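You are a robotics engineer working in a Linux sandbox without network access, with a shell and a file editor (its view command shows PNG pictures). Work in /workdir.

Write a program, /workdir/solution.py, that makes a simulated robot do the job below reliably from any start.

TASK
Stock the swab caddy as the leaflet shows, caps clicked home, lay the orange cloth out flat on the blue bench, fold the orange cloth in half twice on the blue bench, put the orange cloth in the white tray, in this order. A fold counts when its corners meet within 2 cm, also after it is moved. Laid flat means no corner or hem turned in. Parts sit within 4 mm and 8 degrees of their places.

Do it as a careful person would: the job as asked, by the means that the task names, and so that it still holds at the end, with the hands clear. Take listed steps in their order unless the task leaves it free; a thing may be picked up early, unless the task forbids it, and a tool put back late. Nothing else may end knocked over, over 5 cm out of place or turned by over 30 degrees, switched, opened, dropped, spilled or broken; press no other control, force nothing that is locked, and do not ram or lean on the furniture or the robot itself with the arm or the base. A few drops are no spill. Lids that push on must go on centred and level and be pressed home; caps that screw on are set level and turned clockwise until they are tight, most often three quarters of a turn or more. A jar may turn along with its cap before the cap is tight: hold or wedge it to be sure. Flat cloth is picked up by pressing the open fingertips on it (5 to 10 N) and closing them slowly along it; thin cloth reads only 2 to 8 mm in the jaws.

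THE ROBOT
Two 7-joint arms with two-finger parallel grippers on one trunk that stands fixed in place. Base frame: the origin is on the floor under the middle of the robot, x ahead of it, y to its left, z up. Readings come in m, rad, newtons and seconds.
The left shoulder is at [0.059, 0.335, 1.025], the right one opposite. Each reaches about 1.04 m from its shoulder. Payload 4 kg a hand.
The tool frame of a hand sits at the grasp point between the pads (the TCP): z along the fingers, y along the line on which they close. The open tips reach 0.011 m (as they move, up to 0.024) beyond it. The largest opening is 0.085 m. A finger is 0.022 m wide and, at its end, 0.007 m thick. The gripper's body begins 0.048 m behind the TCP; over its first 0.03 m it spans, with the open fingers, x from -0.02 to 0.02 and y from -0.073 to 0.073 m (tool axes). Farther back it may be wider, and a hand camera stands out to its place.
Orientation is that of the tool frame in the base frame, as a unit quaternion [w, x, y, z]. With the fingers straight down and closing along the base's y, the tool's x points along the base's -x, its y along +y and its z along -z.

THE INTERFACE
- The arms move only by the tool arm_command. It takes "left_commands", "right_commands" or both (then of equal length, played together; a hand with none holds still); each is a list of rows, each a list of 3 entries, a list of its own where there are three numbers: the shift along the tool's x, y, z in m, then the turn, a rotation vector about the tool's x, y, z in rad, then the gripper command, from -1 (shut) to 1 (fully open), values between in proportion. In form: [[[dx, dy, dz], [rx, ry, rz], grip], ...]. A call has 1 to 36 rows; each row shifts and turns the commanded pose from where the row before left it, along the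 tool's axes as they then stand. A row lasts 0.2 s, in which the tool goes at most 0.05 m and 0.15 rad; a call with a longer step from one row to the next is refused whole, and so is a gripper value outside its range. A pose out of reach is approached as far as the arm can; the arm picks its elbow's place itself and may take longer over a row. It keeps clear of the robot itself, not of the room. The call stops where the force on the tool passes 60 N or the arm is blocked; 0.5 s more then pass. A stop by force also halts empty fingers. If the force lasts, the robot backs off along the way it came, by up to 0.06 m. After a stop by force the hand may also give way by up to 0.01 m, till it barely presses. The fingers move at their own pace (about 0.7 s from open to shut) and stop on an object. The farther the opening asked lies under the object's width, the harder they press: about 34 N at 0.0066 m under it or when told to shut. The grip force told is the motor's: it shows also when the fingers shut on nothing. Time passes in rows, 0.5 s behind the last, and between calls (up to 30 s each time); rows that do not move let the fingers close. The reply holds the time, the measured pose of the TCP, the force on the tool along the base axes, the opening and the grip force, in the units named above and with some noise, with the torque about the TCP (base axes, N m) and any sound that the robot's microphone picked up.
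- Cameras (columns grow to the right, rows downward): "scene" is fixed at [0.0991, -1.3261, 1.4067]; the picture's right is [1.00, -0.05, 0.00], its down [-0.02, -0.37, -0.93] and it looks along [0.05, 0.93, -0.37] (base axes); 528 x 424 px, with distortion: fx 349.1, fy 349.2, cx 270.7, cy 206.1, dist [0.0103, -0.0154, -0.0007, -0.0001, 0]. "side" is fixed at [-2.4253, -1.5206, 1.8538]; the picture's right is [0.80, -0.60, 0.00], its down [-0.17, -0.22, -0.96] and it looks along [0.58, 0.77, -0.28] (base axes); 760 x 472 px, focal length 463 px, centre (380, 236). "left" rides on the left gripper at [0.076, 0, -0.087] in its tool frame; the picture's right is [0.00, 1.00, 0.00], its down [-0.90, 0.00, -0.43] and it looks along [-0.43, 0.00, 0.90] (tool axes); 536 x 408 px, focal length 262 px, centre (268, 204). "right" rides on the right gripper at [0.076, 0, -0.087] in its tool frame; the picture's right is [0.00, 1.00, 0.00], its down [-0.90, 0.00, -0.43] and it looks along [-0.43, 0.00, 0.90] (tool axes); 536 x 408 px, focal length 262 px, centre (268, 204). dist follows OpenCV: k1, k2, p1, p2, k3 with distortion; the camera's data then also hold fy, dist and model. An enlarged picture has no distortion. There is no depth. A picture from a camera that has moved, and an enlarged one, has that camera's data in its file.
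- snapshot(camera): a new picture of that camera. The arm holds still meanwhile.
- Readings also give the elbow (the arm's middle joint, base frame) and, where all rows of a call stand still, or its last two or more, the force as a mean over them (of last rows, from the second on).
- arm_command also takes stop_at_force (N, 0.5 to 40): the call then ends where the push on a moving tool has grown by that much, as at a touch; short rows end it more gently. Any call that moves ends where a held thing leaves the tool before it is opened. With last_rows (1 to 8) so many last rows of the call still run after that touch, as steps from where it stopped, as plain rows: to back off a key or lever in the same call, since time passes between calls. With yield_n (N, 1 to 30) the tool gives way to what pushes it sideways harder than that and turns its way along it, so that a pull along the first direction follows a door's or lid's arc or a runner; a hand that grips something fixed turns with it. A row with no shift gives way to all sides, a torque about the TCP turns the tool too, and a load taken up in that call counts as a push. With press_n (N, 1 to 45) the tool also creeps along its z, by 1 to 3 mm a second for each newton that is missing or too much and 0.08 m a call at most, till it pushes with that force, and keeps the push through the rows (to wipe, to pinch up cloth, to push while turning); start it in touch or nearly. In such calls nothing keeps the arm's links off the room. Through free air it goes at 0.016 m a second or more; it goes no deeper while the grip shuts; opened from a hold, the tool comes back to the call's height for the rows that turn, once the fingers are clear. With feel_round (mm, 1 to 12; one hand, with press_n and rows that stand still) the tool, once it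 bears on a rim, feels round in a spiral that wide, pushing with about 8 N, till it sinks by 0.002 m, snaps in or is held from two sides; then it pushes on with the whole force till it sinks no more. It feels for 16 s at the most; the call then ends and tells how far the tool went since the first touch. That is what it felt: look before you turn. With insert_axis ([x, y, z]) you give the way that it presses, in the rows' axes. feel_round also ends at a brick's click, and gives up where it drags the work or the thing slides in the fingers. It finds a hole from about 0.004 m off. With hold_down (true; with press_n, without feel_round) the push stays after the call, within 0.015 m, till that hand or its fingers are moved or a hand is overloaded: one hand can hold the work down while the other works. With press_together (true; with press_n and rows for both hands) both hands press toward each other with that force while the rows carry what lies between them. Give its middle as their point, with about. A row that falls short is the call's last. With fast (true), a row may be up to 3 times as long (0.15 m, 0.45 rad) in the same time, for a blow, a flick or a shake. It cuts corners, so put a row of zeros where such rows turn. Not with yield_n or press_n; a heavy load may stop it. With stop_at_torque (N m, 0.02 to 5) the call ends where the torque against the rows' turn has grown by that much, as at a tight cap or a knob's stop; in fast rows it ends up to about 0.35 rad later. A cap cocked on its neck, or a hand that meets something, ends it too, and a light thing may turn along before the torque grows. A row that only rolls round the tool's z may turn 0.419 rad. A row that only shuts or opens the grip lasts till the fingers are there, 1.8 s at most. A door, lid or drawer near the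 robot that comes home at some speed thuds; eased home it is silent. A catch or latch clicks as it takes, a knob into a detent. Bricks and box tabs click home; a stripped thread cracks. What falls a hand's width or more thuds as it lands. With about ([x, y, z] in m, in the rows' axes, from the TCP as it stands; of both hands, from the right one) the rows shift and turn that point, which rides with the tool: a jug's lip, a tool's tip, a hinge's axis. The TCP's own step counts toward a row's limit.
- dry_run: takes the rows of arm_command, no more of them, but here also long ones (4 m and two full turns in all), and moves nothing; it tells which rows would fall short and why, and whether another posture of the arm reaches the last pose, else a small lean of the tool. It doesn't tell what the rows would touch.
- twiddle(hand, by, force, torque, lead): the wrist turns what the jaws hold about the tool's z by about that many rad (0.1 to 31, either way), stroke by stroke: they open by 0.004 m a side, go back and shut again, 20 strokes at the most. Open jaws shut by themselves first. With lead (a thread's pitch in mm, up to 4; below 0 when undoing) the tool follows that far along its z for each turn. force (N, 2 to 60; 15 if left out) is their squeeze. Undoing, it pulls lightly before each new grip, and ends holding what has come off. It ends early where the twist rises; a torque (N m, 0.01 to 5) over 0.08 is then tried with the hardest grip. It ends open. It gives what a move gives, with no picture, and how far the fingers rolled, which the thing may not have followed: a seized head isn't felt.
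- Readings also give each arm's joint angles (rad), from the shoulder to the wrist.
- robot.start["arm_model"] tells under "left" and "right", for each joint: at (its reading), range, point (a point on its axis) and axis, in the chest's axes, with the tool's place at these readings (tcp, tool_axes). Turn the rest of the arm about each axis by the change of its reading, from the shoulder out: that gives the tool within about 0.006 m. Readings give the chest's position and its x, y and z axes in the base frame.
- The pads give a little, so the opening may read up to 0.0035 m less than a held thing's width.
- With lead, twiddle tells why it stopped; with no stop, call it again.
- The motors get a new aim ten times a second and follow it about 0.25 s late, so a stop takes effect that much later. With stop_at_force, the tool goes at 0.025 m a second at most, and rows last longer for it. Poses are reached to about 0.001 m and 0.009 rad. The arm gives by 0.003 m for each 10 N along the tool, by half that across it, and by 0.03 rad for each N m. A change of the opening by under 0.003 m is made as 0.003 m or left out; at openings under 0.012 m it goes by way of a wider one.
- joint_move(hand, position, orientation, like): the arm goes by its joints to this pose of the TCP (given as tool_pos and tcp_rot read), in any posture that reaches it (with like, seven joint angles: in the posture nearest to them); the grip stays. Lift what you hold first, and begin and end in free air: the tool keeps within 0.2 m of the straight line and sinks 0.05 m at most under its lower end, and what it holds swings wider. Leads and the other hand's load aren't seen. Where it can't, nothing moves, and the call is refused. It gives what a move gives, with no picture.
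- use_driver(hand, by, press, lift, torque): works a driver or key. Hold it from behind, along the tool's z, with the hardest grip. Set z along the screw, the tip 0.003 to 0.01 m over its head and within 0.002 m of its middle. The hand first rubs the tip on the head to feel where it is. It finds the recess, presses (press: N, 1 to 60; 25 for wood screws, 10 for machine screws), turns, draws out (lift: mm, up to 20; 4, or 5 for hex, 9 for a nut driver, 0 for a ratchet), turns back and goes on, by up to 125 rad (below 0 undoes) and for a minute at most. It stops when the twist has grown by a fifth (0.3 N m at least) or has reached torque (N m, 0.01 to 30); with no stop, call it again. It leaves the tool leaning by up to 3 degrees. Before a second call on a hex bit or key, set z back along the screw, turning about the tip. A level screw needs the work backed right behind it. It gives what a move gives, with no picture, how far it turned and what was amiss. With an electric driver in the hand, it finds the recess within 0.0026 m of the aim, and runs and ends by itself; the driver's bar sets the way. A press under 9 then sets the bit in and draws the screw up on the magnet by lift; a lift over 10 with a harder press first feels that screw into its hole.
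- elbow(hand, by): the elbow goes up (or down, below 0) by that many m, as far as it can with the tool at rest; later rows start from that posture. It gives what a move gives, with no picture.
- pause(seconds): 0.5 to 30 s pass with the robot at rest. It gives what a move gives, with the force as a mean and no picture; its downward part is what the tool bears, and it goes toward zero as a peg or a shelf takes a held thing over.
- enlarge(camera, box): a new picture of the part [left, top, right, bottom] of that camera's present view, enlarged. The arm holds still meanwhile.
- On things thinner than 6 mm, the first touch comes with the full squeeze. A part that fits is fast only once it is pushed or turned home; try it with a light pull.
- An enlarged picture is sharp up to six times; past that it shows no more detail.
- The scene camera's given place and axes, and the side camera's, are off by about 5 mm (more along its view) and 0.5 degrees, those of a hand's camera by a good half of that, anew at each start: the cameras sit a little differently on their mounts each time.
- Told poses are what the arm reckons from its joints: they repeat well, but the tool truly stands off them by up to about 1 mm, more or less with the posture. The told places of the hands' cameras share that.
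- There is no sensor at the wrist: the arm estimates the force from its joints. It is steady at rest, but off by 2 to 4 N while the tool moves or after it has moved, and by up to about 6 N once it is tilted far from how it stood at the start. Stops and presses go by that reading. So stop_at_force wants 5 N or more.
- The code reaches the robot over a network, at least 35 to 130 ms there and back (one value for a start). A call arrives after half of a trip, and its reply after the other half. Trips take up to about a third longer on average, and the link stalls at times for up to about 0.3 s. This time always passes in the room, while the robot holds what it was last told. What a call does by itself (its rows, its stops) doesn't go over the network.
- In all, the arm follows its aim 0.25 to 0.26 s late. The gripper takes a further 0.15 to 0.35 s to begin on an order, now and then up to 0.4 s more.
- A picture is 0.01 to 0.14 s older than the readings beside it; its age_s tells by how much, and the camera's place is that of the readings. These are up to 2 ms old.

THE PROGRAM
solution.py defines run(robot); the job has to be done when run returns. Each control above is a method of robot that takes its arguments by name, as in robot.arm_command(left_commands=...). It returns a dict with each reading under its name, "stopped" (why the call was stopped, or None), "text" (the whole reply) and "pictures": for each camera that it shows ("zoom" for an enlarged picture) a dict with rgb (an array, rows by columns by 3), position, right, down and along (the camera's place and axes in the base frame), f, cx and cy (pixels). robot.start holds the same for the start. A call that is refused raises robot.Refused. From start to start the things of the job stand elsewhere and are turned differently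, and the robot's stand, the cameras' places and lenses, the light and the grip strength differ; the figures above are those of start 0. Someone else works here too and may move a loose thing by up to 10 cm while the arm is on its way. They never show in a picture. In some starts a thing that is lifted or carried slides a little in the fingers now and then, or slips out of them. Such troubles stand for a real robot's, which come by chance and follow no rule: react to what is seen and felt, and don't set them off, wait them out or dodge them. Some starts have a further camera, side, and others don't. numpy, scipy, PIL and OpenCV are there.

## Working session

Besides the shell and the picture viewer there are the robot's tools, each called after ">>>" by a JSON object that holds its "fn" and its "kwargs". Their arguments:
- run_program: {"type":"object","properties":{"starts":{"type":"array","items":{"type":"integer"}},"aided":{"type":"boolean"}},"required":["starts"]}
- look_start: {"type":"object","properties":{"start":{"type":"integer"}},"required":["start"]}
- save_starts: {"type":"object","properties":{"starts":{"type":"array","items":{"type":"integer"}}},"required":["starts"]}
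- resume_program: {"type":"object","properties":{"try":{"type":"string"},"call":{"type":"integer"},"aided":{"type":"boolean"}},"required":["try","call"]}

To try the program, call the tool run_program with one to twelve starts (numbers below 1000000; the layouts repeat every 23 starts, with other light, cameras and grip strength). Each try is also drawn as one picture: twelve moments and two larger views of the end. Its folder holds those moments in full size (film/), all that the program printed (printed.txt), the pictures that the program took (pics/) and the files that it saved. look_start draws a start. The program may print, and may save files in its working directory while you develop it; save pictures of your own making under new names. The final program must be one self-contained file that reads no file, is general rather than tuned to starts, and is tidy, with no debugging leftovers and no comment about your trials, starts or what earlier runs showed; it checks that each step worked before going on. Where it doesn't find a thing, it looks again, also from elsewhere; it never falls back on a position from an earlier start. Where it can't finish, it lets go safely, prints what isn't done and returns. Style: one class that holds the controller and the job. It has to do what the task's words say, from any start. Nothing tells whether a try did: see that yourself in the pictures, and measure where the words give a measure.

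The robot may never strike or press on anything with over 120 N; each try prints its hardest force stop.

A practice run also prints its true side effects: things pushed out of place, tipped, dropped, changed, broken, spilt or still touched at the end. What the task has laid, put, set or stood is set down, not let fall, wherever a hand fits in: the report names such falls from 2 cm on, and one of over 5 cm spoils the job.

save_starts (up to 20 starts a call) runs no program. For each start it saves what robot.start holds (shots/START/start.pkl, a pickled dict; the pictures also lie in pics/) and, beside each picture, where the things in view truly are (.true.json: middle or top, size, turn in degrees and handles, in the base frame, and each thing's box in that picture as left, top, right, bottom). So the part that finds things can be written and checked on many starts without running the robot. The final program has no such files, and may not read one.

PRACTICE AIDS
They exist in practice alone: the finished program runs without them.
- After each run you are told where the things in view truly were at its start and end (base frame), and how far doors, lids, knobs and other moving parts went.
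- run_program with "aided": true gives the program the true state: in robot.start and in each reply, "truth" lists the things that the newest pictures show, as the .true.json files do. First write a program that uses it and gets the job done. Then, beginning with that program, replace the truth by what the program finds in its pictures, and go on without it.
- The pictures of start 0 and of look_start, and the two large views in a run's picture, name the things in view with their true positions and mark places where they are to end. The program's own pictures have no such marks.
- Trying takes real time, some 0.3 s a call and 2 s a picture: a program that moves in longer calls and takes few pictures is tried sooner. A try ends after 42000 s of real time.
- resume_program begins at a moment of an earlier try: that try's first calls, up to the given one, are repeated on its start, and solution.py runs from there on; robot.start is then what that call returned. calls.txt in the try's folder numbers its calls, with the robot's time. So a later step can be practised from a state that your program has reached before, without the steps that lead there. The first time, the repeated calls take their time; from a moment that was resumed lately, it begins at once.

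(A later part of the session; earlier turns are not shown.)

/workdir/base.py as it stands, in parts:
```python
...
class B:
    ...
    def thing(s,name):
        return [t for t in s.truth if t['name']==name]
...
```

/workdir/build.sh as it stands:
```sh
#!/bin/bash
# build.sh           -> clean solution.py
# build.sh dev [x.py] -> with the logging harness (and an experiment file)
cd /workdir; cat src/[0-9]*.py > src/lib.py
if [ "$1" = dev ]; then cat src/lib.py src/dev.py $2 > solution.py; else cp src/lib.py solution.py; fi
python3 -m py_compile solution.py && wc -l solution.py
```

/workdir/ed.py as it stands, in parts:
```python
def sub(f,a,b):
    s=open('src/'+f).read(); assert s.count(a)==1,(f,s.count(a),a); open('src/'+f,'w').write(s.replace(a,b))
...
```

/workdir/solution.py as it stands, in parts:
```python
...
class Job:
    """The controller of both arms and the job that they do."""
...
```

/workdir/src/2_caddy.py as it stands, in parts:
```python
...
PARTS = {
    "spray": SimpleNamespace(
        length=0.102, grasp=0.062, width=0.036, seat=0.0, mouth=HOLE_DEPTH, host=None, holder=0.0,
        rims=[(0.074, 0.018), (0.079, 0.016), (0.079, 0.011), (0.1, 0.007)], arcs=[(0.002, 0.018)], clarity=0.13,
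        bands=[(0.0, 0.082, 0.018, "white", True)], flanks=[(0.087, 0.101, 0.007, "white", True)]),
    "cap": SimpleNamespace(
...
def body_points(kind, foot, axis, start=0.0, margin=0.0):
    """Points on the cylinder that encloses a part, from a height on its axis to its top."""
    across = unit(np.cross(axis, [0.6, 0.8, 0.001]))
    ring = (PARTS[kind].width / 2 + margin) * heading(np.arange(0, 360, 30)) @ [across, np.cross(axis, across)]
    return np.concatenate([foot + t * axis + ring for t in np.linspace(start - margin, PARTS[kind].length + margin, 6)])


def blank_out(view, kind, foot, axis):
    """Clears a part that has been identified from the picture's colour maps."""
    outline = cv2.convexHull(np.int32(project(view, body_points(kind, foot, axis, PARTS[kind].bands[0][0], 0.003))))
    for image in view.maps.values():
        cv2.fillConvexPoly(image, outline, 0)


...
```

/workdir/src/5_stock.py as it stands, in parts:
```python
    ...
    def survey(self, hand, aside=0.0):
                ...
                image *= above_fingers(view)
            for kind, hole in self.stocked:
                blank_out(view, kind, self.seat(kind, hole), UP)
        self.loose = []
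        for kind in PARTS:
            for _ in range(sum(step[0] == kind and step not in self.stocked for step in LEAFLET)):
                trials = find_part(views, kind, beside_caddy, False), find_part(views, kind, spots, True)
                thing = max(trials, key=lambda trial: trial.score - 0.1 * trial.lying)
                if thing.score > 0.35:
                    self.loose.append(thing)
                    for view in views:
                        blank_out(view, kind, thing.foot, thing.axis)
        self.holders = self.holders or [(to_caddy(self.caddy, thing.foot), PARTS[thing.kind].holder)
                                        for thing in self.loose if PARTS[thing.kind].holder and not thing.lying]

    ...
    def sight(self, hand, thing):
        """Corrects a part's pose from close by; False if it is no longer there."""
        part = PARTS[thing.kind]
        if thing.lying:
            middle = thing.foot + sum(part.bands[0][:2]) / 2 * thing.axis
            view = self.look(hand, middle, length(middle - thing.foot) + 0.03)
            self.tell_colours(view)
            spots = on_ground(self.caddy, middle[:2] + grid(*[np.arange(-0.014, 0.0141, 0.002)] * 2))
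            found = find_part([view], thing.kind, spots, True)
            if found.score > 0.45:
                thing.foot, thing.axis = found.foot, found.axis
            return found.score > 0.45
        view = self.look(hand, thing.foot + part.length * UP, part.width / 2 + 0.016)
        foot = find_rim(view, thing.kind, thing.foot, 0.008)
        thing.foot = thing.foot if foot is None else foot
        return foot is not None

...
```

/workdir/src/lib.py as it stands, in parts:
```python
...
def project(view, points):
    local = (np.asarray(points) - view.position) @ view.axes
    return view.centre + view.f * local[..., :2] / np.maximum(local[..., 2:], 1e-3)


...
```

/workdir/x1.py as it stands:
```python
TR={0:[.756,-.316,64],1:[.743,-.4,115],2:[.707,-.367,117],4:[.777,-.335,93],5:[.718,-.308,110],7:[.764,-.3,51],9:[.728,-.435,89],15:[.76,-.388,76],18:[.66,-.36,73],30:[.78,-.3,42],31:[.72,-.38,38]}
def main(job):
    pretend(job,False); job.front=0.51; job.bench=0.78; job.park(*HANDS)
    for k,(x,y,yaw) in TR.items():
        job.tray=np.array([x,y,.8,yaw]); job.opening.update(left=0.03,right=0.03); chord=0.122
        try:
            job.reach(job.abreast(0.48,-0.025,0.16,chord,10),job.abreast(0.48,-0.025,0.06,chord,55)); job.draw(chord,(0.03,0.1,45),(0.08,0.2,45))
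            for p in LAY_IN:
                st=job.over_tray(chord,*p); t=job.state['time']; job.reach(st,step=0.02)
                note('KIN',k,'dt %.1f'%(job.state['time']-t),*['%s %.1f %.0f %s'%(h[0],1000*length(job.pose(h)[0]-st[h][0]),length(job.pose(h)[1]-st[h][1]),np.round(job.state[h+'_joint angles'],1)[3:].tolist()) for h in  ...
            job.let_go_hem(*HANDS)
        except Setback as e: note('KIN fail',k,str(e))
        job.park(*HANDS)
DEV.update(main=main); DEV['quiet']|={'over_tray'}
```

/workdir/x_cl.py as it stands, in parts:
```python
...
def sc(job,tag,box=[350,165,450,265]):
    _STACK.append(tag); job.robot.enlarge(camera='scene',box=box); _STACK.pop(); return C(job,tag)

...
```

```bash
cd /workdir && cat src/dev.py && echo ------- && cat x_cl.py && echo ------- && sed -n '/^DROPS=/,$p' runs/066_start0/solution.py && echo ------- && cat s.sh && cat ed.py && cat t.py
```

```text
# ======================= development harness =======================
import pickle as _pk, sys as _sys, time as _time, functools as _ft, traceback as _tb
np.set_printoptions(precision=4, suppress=True, linewidth=200)
_LOG = open('log.txt', 'w', buffering=1)
_STACK = []
def _fmt(v):
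    if isinstance(v, SimpleNamespace):
        if hasattr(v, 'rgb'): return '<view>'
        return '{' + ' '.join(f'{k}={_fmt(x)}' for k, x in vars(v).items()) + '}'
    if isinstance(v, np.ndarray): return np.array2string(v, precision=4).replace('\n', '') if v.size < 13 else f'<{v.shape}>'
    if isinstance(v, (tuple, list)): return '(' + ', '.join(map(_fmt, v)) + ')' if len(v) < 13 else f'<{len(v)} items>'
    if isinstance(v, dict): return '<pic>' if 'rgb' in v else '{' + ' '.join(f'{k}:{_fmt(x)}' for k, x in v.items()) + '}'
    if isinstance(v, (float, np.floating)): return f'{v:.4g}'
    if callable(v): return '<f>'
    return str(v)
def note(*a): print('  ' * len(_STACK) + ' '.join(map(_fmt, a)), file=_LOG)
class _Proxy:
    def __init__(s, robot): s._r = robot; s.start = robot.start; s.Refused = robot.Refused; s.n = DEV.get('first', 0); s.truth = robot.start.get('truth'); s.job = None
    def __getattr__(s, name):
        def call(**k):
            r = getattr(s._r, name)(**k); s.n += 1
            if r.get('truth'): s.truth = r['truth']
            if name in ('snapshot', 'enlarge'):
                p = r['pictures']['zoom' if name == 'enlarge' else k['camera']]; tag = '%04d_%s' % (s.n, _STACK[-1] if _STACK else 'top')
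                _pk.dump(dict(pic=p, truth=r.get('truth'), cam=k['camera'], job={a: b for a, b in vars(s.job).items() if a != 'robot' and a != 'state'}, state={a: b for a, b in s.job.state.items() if a != 'pictures'}), open(tag + '.pkl', 'wb'))
                note('#%d' % s.n, 'pic', tag); DEV.get('on_pic', lambda *a: 0)(s, r)
            elif name != 'pause' and 'time' in r:
                hs = [h for h in HANDS if h + '_commands' in k or k.get('hand') == h]
                note('#%d' % s.n, 't%.1f' % r['time'], *['%s %s F%s op %.4f' % (h[0], r[h + '_tool_pos'], r[h + '_force'], r[h + '_opening']) for h in hs],
                     *['%s=%s' % (a, _fmt(b)) for a, b in k.items() if a in ('stop_at_force', 'press_n', 'feel_round')], ('STOP ' + r['stopped'][:70]) if r['stopped'] else '', ('HEARD ' + str(r['heard'])) if r.get('heard') else '', *['SHORT ' + l[:6] + l[l.find('(row'):][:110] for l in r['text'].split('\n') if 'out of reach' in l or 'fell short' in l], *(['Q' + str(np.round(r[h + '_joint angles'], 1)) for h in hs] if DEV.get('joints') else []))
            return r
        return call
def _trace(f, name):
    @_ft.wraps(f)
    def g(*a, **k):
        note('>', name, *[x for x in a if not isinstance(x, Job)]); _STACK.append(name)
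        try: r = f(*a, **k)
        finally: _STACK.pop()
        note('<', name, r); DEV.get('after_' + name, lambda *a: 0)(r, *a); return r
    return g
def _trace1(f, name):
    def g(*a, **k):
        r = f(*a, **k); note('=', name, [x for x in a if isinstance(x, (str, bool))], r); return r
    return g
DEV = {}
def _install():
    quiet = {'pose', 'row', 'play', 'move', 'move_both', 'shift', 'feel', 'travel', 'set_opening', 'look', 'seat', 'obstacles', 'hold_position', 'room', 'holds', 'note_grip', 'tell_colours', 'cloth_mask', 'cloth_outline', 'has_cloth', 'park','lane','fingertips','abreast','plan_pair', 'pinch_angles', 'run', '__init__'} | DEV.get('quiet', set())
    for n, f in list(vars(Job).items()):
        if callable(f) and n not in quiet: setattr(Job, n, _trace(f, n))
    for n in ['fit_caddy', 'find_part', 'find_rim', 'find_held'] + DEV.get('loud', []): globals()[n] = _trace1(globals()[n], n)
def run(robot):
    _install(); p = _Proxy(robot); job = Job(p); p.job = job
    try: DEV.get('main', Job.run)(job)
    except Exception:
        note(_tb.format_exc())
-------
def C(job, tag='', snap=None):
    if snap: job.robot.snapshot(camera=snap)
    for t in job.robot.truth or []:
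        if t['name']=='orange cloth':
            note('TRUE',tag,str(np.round(np.array(t['own_corners'])*1000-[0,0,740]).astype(int).tolist()).replace(' ',''),'open',t['lies_open'],'top',round(t['top_z']*1000-740), {k:v for k,v in t.items() if k not in ('name','centre','corners','top_z','own_corners','lies_open','box')} or '')
            return np.array(t['own_corners'])
def adopt(job):
    for h in HANDS: job.opening[h]=job.state[h+'_opening'] if job.state[h+'_grip_force']<5 else 0.0
    job.bench=0.74
def shot(job,hand,target,radius,tag):
    _STACK.append(tag); v=job.look(hand,np.array(target),radius); _STACK.pop(); return C(job,tag)
def pairs(c,P):
    note('PAIRS',*['%.0f/%.0f'%(1000*length((c[i]-c[j])[:2]),1000*length(c[i]-c[j])) for i,j in P])
def sides(job,c,tag,ks):
    job.park(*HANDS)
    for k in ks:
        h='right' if c[k][1]<0 else 'left'; a=attitude(-40*SIDE[h],50); tg=at_height(c[k],0.75)
        job.move(h,within_reach(h,viewpoint(tg,a,0.3,130),a)); shot(job,h,tg,0.06,tag); job.park(h)
def pretend(job,stocked=True):
    job.bench=0.74; job.caddy=np.array([.81,.29,.782,0.]); job.stocked=list(LEAFLET) if stocked else []; job.holders=[(np.array([-0.21,-0.086]),0.076),(np.array([-0.21,-0.032]),0.076)]
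def after_see(o,job):
    c=C(job,'seen')
    if c is not None and o is not None and has_shape(o,2): pairs(c,ALL)
    if o is not None:
        b=fit_corners(o); note('NOTE area %.3f'%(area_of(o)/0.09),'sides',np.round(1000*length(b-np.roll(b,-1,0))),'gaps',np.round([1000*length(o-q).min() for q in b]),'front %.3f lane %.3f'%(job.front,job.lane()))
DEV.update(after_see_cloth=after_see)
DEV.update(after_see_beside=lambda o,job,h: C(job,'beside'), quiet={'splay','overview','beyond_tray','do_cloth','jaw','reach','draw','lift','note_tray','release'})
ALL=[(0,1),(2,3),(0,3),(1,2),(0,2),(1,3)]
def sc(job,tag,box=[350,165,450,265]):
    _STACK.append(tag); job.robot.enlarge(camera='scene',box=box); _STACK.pop(); return C(job,tag)

_Sb=Setback.__init__
def _sb(self,*a): note('NOTE Setback',*a); _Sb(self,*a)
Setback.__init__=_sb
IDS={(0.51, 0.186): 0, (0.508, 0.192): 1, (0.488, 0.238): 2, (0.306, 0.574): 3, (0.526, 0.281): 4, (0.482, 0.251): 5, (0.486, 0.243): 6, (0.394, 0.664): 7, (0.495, 0.225): 9, (0.502, 0.208): 10, (0.398, 0.661): 18, (0.514, 0.176): 12, (0.426, 0.171): 16, (0.484, 0.246): 17, (0.306, 0.576): 22}
def ID(job): return IDS[min(IDS,key=lambda k:length(np.subtract(k,job.robot.start['left_tool_pos'][:2])))]
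-------
DROPS={0:{'tube':0.4,'torch':0.5},1:{'swab':0.55,'vial':0.5},2:{'spray':0.3,'brush':0.5},3:{'cap':0.4,'swab':0.25},4:{'tube':0.7,'vial':0.2},6:{'swab':0.8,'torch':0.2}}
_carry=Job.carry
def carry(job,hand,thing,foot,angles):
    share=DROPS.get(ID(job),{}).pop(thing.kind,None)
    if share is None: return _carry(job,hand,thing,foot,angles)
    here,now=job.pose(hand); position=foot-rotation_of(angles).apply(job.held[0]); z=max(here[2]+0.07,position[2])
    job.move(hand,(at_height(here,z),now),(at_height(here+share*(position-here),z),now+share*(angles-now)),step=0.025)
    job.opening[hand]=PARTS[thing.kind].width+0.006; job.play({hand:[job.row(hand)]*4}); job.set_opening([hand],0.0)
    note('NOTE dropped',thing.kind)
    return False
Job.carry=carry
def after_survey(r,job,*a):
    for t in job.robot.truth or []:
        if t.get('tilt',0)>20: note('TRUE lying',t['name'],t['centre'],t['yaw'],t['tilt'])
    for th in job.loose:
        if th.lying: note('NOTE found',th.kind,th.foot+PARTS[th.kind].length/2*th.axis,round(bearing(th.axis)),th.score)
def main(job):
    if ID(job) in DROPS: job.stock_caddy(); job.park(*HANDS)
    else: pretend(job,False); adopt(job); job.do_cloth(); job.park(*HANDS)
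DEV.update(main=main,after_survey=after_survey); DEV['quiet']|={'best_hold','is_free'}
-------
#!/bin/bash
# s.sh RUN [starts...]: one line per look
for d in runs/$1*; do echo "== ${d#runs/}"; grep -hE "SHORT|STOP|TRUE seen|PAIRS|Error|NOTE (Set|area)|^> (lay|fold|smo|put_a)|^  > (open_up|hang)|Unfinished:" $d/log.txt | grep -v "stop_at_force" | sed -E 's/^ +//; s/  +/ /g; s/front.*//; s/TRUE seen //; s/NOTE //; s/<\([0-9]+, 2\)>//; s/hang \[.*/hang/; s/^(#[0-9]+) .*(SHORT|STOP)/\1 \2/; s/\. / /g; s/\.\]/]/g; s/> //; s/area [0-9.]+ sides //; s/lay_flat//' | if [ -z "$FULL" ]; then sed -E 's/^\[\[.*\]\] open/[[/'; else cat; fi | cut -c1-100 | awk '{ if ($0 ~ /^\[\[/) printf "\n%s", $0; else if (length($0)>1) printf " | %s", $0 }' | sed 's/^\[\[ //'; echo; done
def sub(f,a,b):
    s=open('src/'+f).read(); assert s.count(a)==1,(f,s.count(a),a); open('src/'+f,'w').write(s.replace(a,b))
def between(f,a,b,new):
    s=open('src/'+f).read(); i=s.index(a); j=s.index(b,i+1) if b else len(s); open('src/'+f,'w').write(s[:i]+new+s[j:])
from tl import *
import re
class R: start={}
def surveys(d):
    L=open(d+'/log.txt').read()
    return [re.findall(r'pic (\d+_survey)',m) for m in re.findall(r'> survey left(?: 0)?\n(.*?)< survey',L,re.S)]
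for d,i,kind in (('065_start18',-1,'swab'),('023_start17',-1,'tube'),('066_start0',1,'tube'),('066_start1',1,'swab'),('066_start4',1,'tube'),('066_start4',2,'tube'),('066_start6',2,'swab'),('066_start0',2,'tube')):
    S=surveys('runs/'+d)[i]; Ds=[ld(f'runs/{d}/{g}.pkl') for g in S]; job=Job(R); vars(job).update(Ds[-1]['job']); views=[D['view'] for D in Ds]
    it=iter(views); job.look=lambda *a:next(it); job.travel=lambda *a:0; job.track_caddy=lambda *a:0
    job.survey('left'); print(d,S[0],[(t['centre'],t['yaw']) for t in Ds[-1]['truth'] if t.get('tilt',0)>45 and 'brush' not in t['name']])
    print('   ',[(th.kind,np.round(1000*(th.foot+PARTS[th.kind].length/2*th.axis)).astype(int).tolist(),th.lying and round(bearing(th.axis)),round(float(th.score),2)) for th in job.loose if th.kind==kind])
    ths=[t for t in job.loose if t.kind==kind and t.lying]
    if ths:
        job.move_aside=lambda h,o,a:print('    aside',o.kind,a); job.feel=lambda h,p,a:print('    draw',a); job.fingertips=lambda h:np.zeros(3); job.shift=lambda h,s,**k:print('    shift',s*1000) if not s[2] else 0; job.move=lambda *a:0; job.pose=lambda h:(np.zeros(3),0)
        t=time.time(); job.make_room('left',ths[0]); print('    %.1fs'%(time.time()-t))
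for f in sorted(glob.glob('runs/066_start[0146]/*sight.pkl'))+sorted(glob.glob('runs/065_start3/*sight.pkl')):
    L=open(f[:-14]+'log.txt').read(); m=re.search(r'> sight left \{kind=(\w+) foot=\[(.*?)\] axis=\[(.*?)\] lying=True.*\n.*pic '+f[-14:-4],L)
    if not m: continue
    d=ld(f); job=Job(R); vars(job).update(d['job']); job.look=lambda *a:d['view']; th=SimpleNamespace(kind=m[1],foot=np.fromstring(m[2],sep=' '),axis=np.fromstring(m[3],sep=' '),lying=True)
    import lib; fp=lib.find_part; out=[]; lib.find_part=lambda *a:(out.append(fp(*a)),out[-1])[1]; job.sight('left',th); lib.find_part=fp
    print(f[9:-10],m[1],round(out[0].score,2),end=' | ')
```

```bash
cd /workdir && cat fs.py pl.py sh.py tl.py; ls runs | tail -30; ls runs/066_start7 | head -30
```

```text
# fold statistics: sight error and landing error of the held corners
import re
from tl import *
for d in sorted(glob.glob(f'runs/{sys.argv[1]}*')):
    L=open(d+'/log.txt').read()
    for m in re.finditer(r'^> fold \S+ \S+ (\d)\n(.*?)^< fold',L,re.S|re.M):
        b=m.group(2); pics=re.findall(r'pic (\d+_sight_tip)',b); tips=[np.fromstring(x,sep=' ') for x in re.findall(r'< sight_tip \[(.*?)\]',b)]
        if len(pics)<4: continue
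        cs=lambda f:np.array([t for t in ld(f)['truth'] if t['name']=='orange cloth'][0]['own_corners'])*1000-[0,0,740]
        a=cs(f'{d}/{pics[3]}.pkl'); nxt=[f for f in sorted(glob.glob(d+'/*see_cloth.pkl')) if f.split('/')[-1]>pics[3]][0]; e=cs(nxt)
        hi=sorted(np.flatnonzero(a[:,2]>40),key=lambda k:-a[k,1]); lo=sorted(np.flatnonzero(a[:,2]<40),key=lambda k:-a[k,1])
        if len(hi)!=2: print(d,'odd',a); continue
        f=int(m.group(1)); se=[1000*tips[2+k]-a[lo[k],:2] for k in (0,1)] if not f else [1000*tips[3]-a[lo,:2].mean(0)]
        print(d[5:].ljust(12),f,'depth %.1f'%(1000*float(re.search(r'< take_hem (\S+)',b).group(1))),'held x,z',*[a[k,[0,2]].round().astype(int) for k in hi],'sight',*np.round(se).astype(int),'low moved',*[np.round(e[k]-a[k])[:2].astype(int) for k in lo],'top-low',*[np.round(e[h]-e[l]).astype(int) for h,l in zip(hi,lo)])
import sys; from tl import *
def plan(d,c=(0.68,-0.1),r=0.32,s=0.002):
    v=d['view']; t=np.arange(-r,r,s); P=at_height(grid(c[0]-t,c[1]-t),0.742)
    im=np.uint8(np.nan_to_num(sample(v,v.rgb,P)).reshape(len(t),len(t),3))
    for tr in d['truth'] or []:
        for k,q in enumerate(tr.get('own_corners',[])):
            p=np.int32([(c[1]+r-q[1])/s,(c[0]+r-q[0])/s]); cv2.putText(im,str(k),p+[4,12],0,0.45,(200,0,0),1); cv2.circle(im,p,2,(255,0,0),-1)
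    return im
if __name__=='__main__':
    fs=sorted(glob.glob(f'runs/{sys.argv[1].replace("/","") + ("" if "/" in sys.argv[1] else "*")}/*see_*.pkl'))
    if len(sys.argv)>4: fs=[f for f in fs if int(sys.argv[4])<=int(f.split('/')[-1][:4])<=int(sys.argv[5])]
    sheet([label(plan(ld(f)),f.split('_start')[1][:-4].replace('_see','')) for f in fs],int(sys.argv[2]),float(sys.argv[3]))
import sys; from tl import *
run=sys.argv[1]; cols=int(sys.argv[2]); sc=float(sys.argv[3]); fs=sorted(glob.glob(f'runs/{run}*/*.pkl'))
if len(sys.argv)>4: fs=[f for f in fs if int(sys.argv[4])<=int(f.split('/')[-1][:4])<=int(sys.argv[5])]
if len(sys.argv)>6: fs=[f for f in fs if any(k in f.split('/')[-1] for k in sys.argv[6].split(','))]
ims=[]
for f in fs:
    d=ld(f); v=d['view']; im=v.rgb
    if 'see_cloth' in f or 'sight_corner' in f or 'see_beside' in f:
        o=outline_of(v,hide_caddy(v,orange_mask(v.rgb)),0.742)
        if o is not None: im=draw_corners(v,o,find_corners(o),truth=d['truth'])
    ims.append(label(im[:260] if 'see_cloth' in f or 'see_beside' in f else im,f.split('_start')[1][:-4]))
sheet(ims,cols,sc)
import sys,pickle,glob,time; sys.path.insert(0,'src')
from lib import *
np.set_printoptions(precision=1,suppress=True,linewidth=190)
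def ld(f):
    d=pickle.load(open(f,'rb')); d['view']=view_of(d['pic'],d['job']['mount'][d['cam']] if d['cam'] in HANDS else np.zeros(6)); return d
def sheet(ims,cols,scale=1,out='v/m.png'):
    h=max(i.shape[0] for i in ims); w=max(i.shape[1] for i in ims); ims=[np.pad(i,((0,h-i.shape[0]),(0,w-i.shape[1]),(0,0))) for i in ims]
    ims+=[np.zeros_like(ims[0])]*(-len(ims)%cols)
    M=np.vstack([np.hstack(ims[i:i+cols]) for i in range(0,len(ims),cols)])
    cv2.imwrite(out,cv2.resize(M[...,::-1],None,fx=scale,fy=scale,interpolation=cv2.INTER_AREA))
def label(im,t):
    im=im.copy(); cv2.putText(im,t,(3,16),0,0.55,(0,0,0),3); cv2.putText(im,t,(3,16),0,0.55,(255,255,0),1); return im
def hide_caddy(v,m,caddy=np.array([.81,.29,.782,0])):
    pts=np.concatenate([from_caddy(caddy,grid([-.045,.045],[-.105,.105]))+dz*UP for dz in (0.005,-0.036)]); m=np.uint8(m)
    cv2.fillConvexPoly(m,cv2.convexHull(np.int32(project(v,pts))),0); return m
def draw_corners(v,o,cs,z=0.742,truth=None):
    im=v.rgb.copy(); cv2.polylines(im,[np.int32(project(v,at_height(o,z)))],True,(255,0,255),1)
    for c in cs:
        p=np.int32(project(v,at_height(c.tip,z))); cv2.line(im,p,np.int32(project(v,at_height(c.tip+0.02*c.inward,z))),(0,0,255),1)
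        cv2.putText(im,'%.0f'%c.angle,p+[-10,-4],0,0.45,(0,0,0),1)
    for t in truth or []:
        for k,q in enumerate(t.get('own_corners',[])):
            p=np.int32(project(v,q)); cv2.circle(im,p,3,(255,0,0),-1); cv2.putText(im,str(k),p+[4,12],0,0.45,(200,0,0),1)
    return im
062_start5
063_start1
063_start2
063_start4
063_start5
064_start1
064_start2
064_start22
064_start5
065_start10
065_start14
065_start18
065_start20
065_start22
065_start3
065_start5
065_start7
066_start0
066_start1
066_start12
066_start18
066_start2
066_start22
066_start3
066_start4
066_start5
066_start6
066_start7
066_start9
067_start0
0005_see_cloth.pkl
0010_sight_corner.pkl
0020_see_cloth.pkl
0044_see_cloth.pkl
0049_unmoved.pkl
0051_unmoved.pkl
0061_see_cloth.pkl
0066_unmoved.pkl
0068_unmoved.pkl
0079_sight_tip.pkl
0103_see_cloth.pkl
0108_unmoved.pkl
0110_unmoved.pkl
0120_see_cloth.pkl
0125_unmoved.pkl
0127_unmoved.pkl
0138_sight_tip.pkl
0140_sight_tip.pkl
0163_see_cloth.pkl
0168_unmoved.pkl
0170_unmoved.pkl
0181_sight_tip.pkl
0183_sight_tip.pkl
0203_sight_tip.pkl
0205_sight_tip.pkl
0216_see_cloth.pkl
0221_unmoved.pkl
0223_unmoved.pkl
0233_see_cloth.pkl
0238_unmoved.pkl
```

```bash
cd /workdir && python3 - <<'E'
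from ed import *
sub('2_caddy.py','''    outline = cv2.convexHull(np.int32(project(view, body_points(kind, foot, axis, PARTS[kind].bands[0][0], 0.003))))
''','''    start = PARTS[kind].bands[0][0] * axis[2]
    outline = cv2.convexHull(np.int32(project(view, body_points(kind, foot, axis, start, 0.003))))
''')
sub('5_stock.py','if thing.score > 0.35:','if thing.score - 0.1 * thing.lying > 0.35:')
sub('5_stock.py','''            if found.score > 0.45:
                thing.foot, thing.axis = found.foot, found.axis
            return found.score > 0.45
''','''            if found.score > 0.5:
                thing.foot, thing.axis = found.foot, found.axis
            return found.score > 0.5
''')
E
./build.sh && timeout 500 python3 t.py
```

```text
1640 solution.py
065_start18 0163_survey [([0.658, 0.199, 0.757], 101.0)]
    [('swab', [656, 198, 757], 12, 0.57)]
    aside torch [ 0. 20.  0.]
    0.1s
023_start17 0077_survey [([0.708, 0.268, 0.757], 3.0)]
    [('tube', [709, 268, 756], -87, 0.62)]
    aside torch [ 0. 20.  0.]
    0.1s
066_start0 0063_survey []
    [('tube', [600, 325, 785], False, 0.71)]
066_start1 0115_survey [([0.616, 0.343, 0.757], -116.0)]
    [('swab', [604, 200, 786], False, 0.97), ('swab', [614, 344, 757], -26, 0.84)]
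    aside swab [-25.7  18.   -8.7]
    0.1s
066_start4 0063_survey [([0.784, 0.315, 0.79], -98.0)]
    [('tube', [784, 314, 790], -10, 0.8), ('tube', [601, 325, 785], False, 0.68)]
    aside tube [-10.    9.8  -1.7]
    0.1s
066_start4 0169_survey [([0.796, 0.325, 0.79], -67.0), ([0.647, 0.355, 0.757], 70.0)]
    [('tube', [798, 325, 790], -157, 0.79), ('tube', [647, 356, 756], -20, 0.6)]
    aside tube [-157.3    9.2    3.9]
    0.1s
066_start6 0173_survey [([0.762, 0.321, 0.757], 0.0)]
    [('swab', [761, 319, 757], 92, 0.76)]
    draw [-88.3   0.    0. ]
    shift [-1.8 60.   0. ]
    0.5s
066_start0 0107_survey []
    []
start0/0099 tube 0.36 | start0/0116 tube 0.32 | start0/0137 tube 0.4 | start1/0155 swab 0.96 | start6/0165 swab 0.7 | start6/0182 swab 0.66 | start6/0199 swab 0.69 | start6/0216 swab 0.67 | start6/0233 swab 0.66 | start6/0250 swab 0.68 | start6/0267 swab 0.71 | start6/0284 swab 0.65 | start6/0301 swab 0.65 | start6/0318 swab 0.65 | start3/0270 brush 1.0 | start3/0275 brush 0.95 | 
```

```bash
cd /workdir && sed -n '/^DROPS=/,$p' runs/066_start0/solution.py > x_drop.py && cp x_drop.py x1.py && cat >> x1.py <<'E'
_lgh=Job.let_go_hem
def lgh(job,*hands,aside=0.0):
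    if not aside and len(hands)==2: sc(job,'before_release',[330,140,470,280])
    return _lgh(job,*hands,aside=aside)
Job.let_go_hem=lgh
E
./build.sh dev "x_cl.py x1.py"; mkdir -p old/src_068 && cp src/[0-9]*.py old/src_068/
```

```text
1758 solution.py
```

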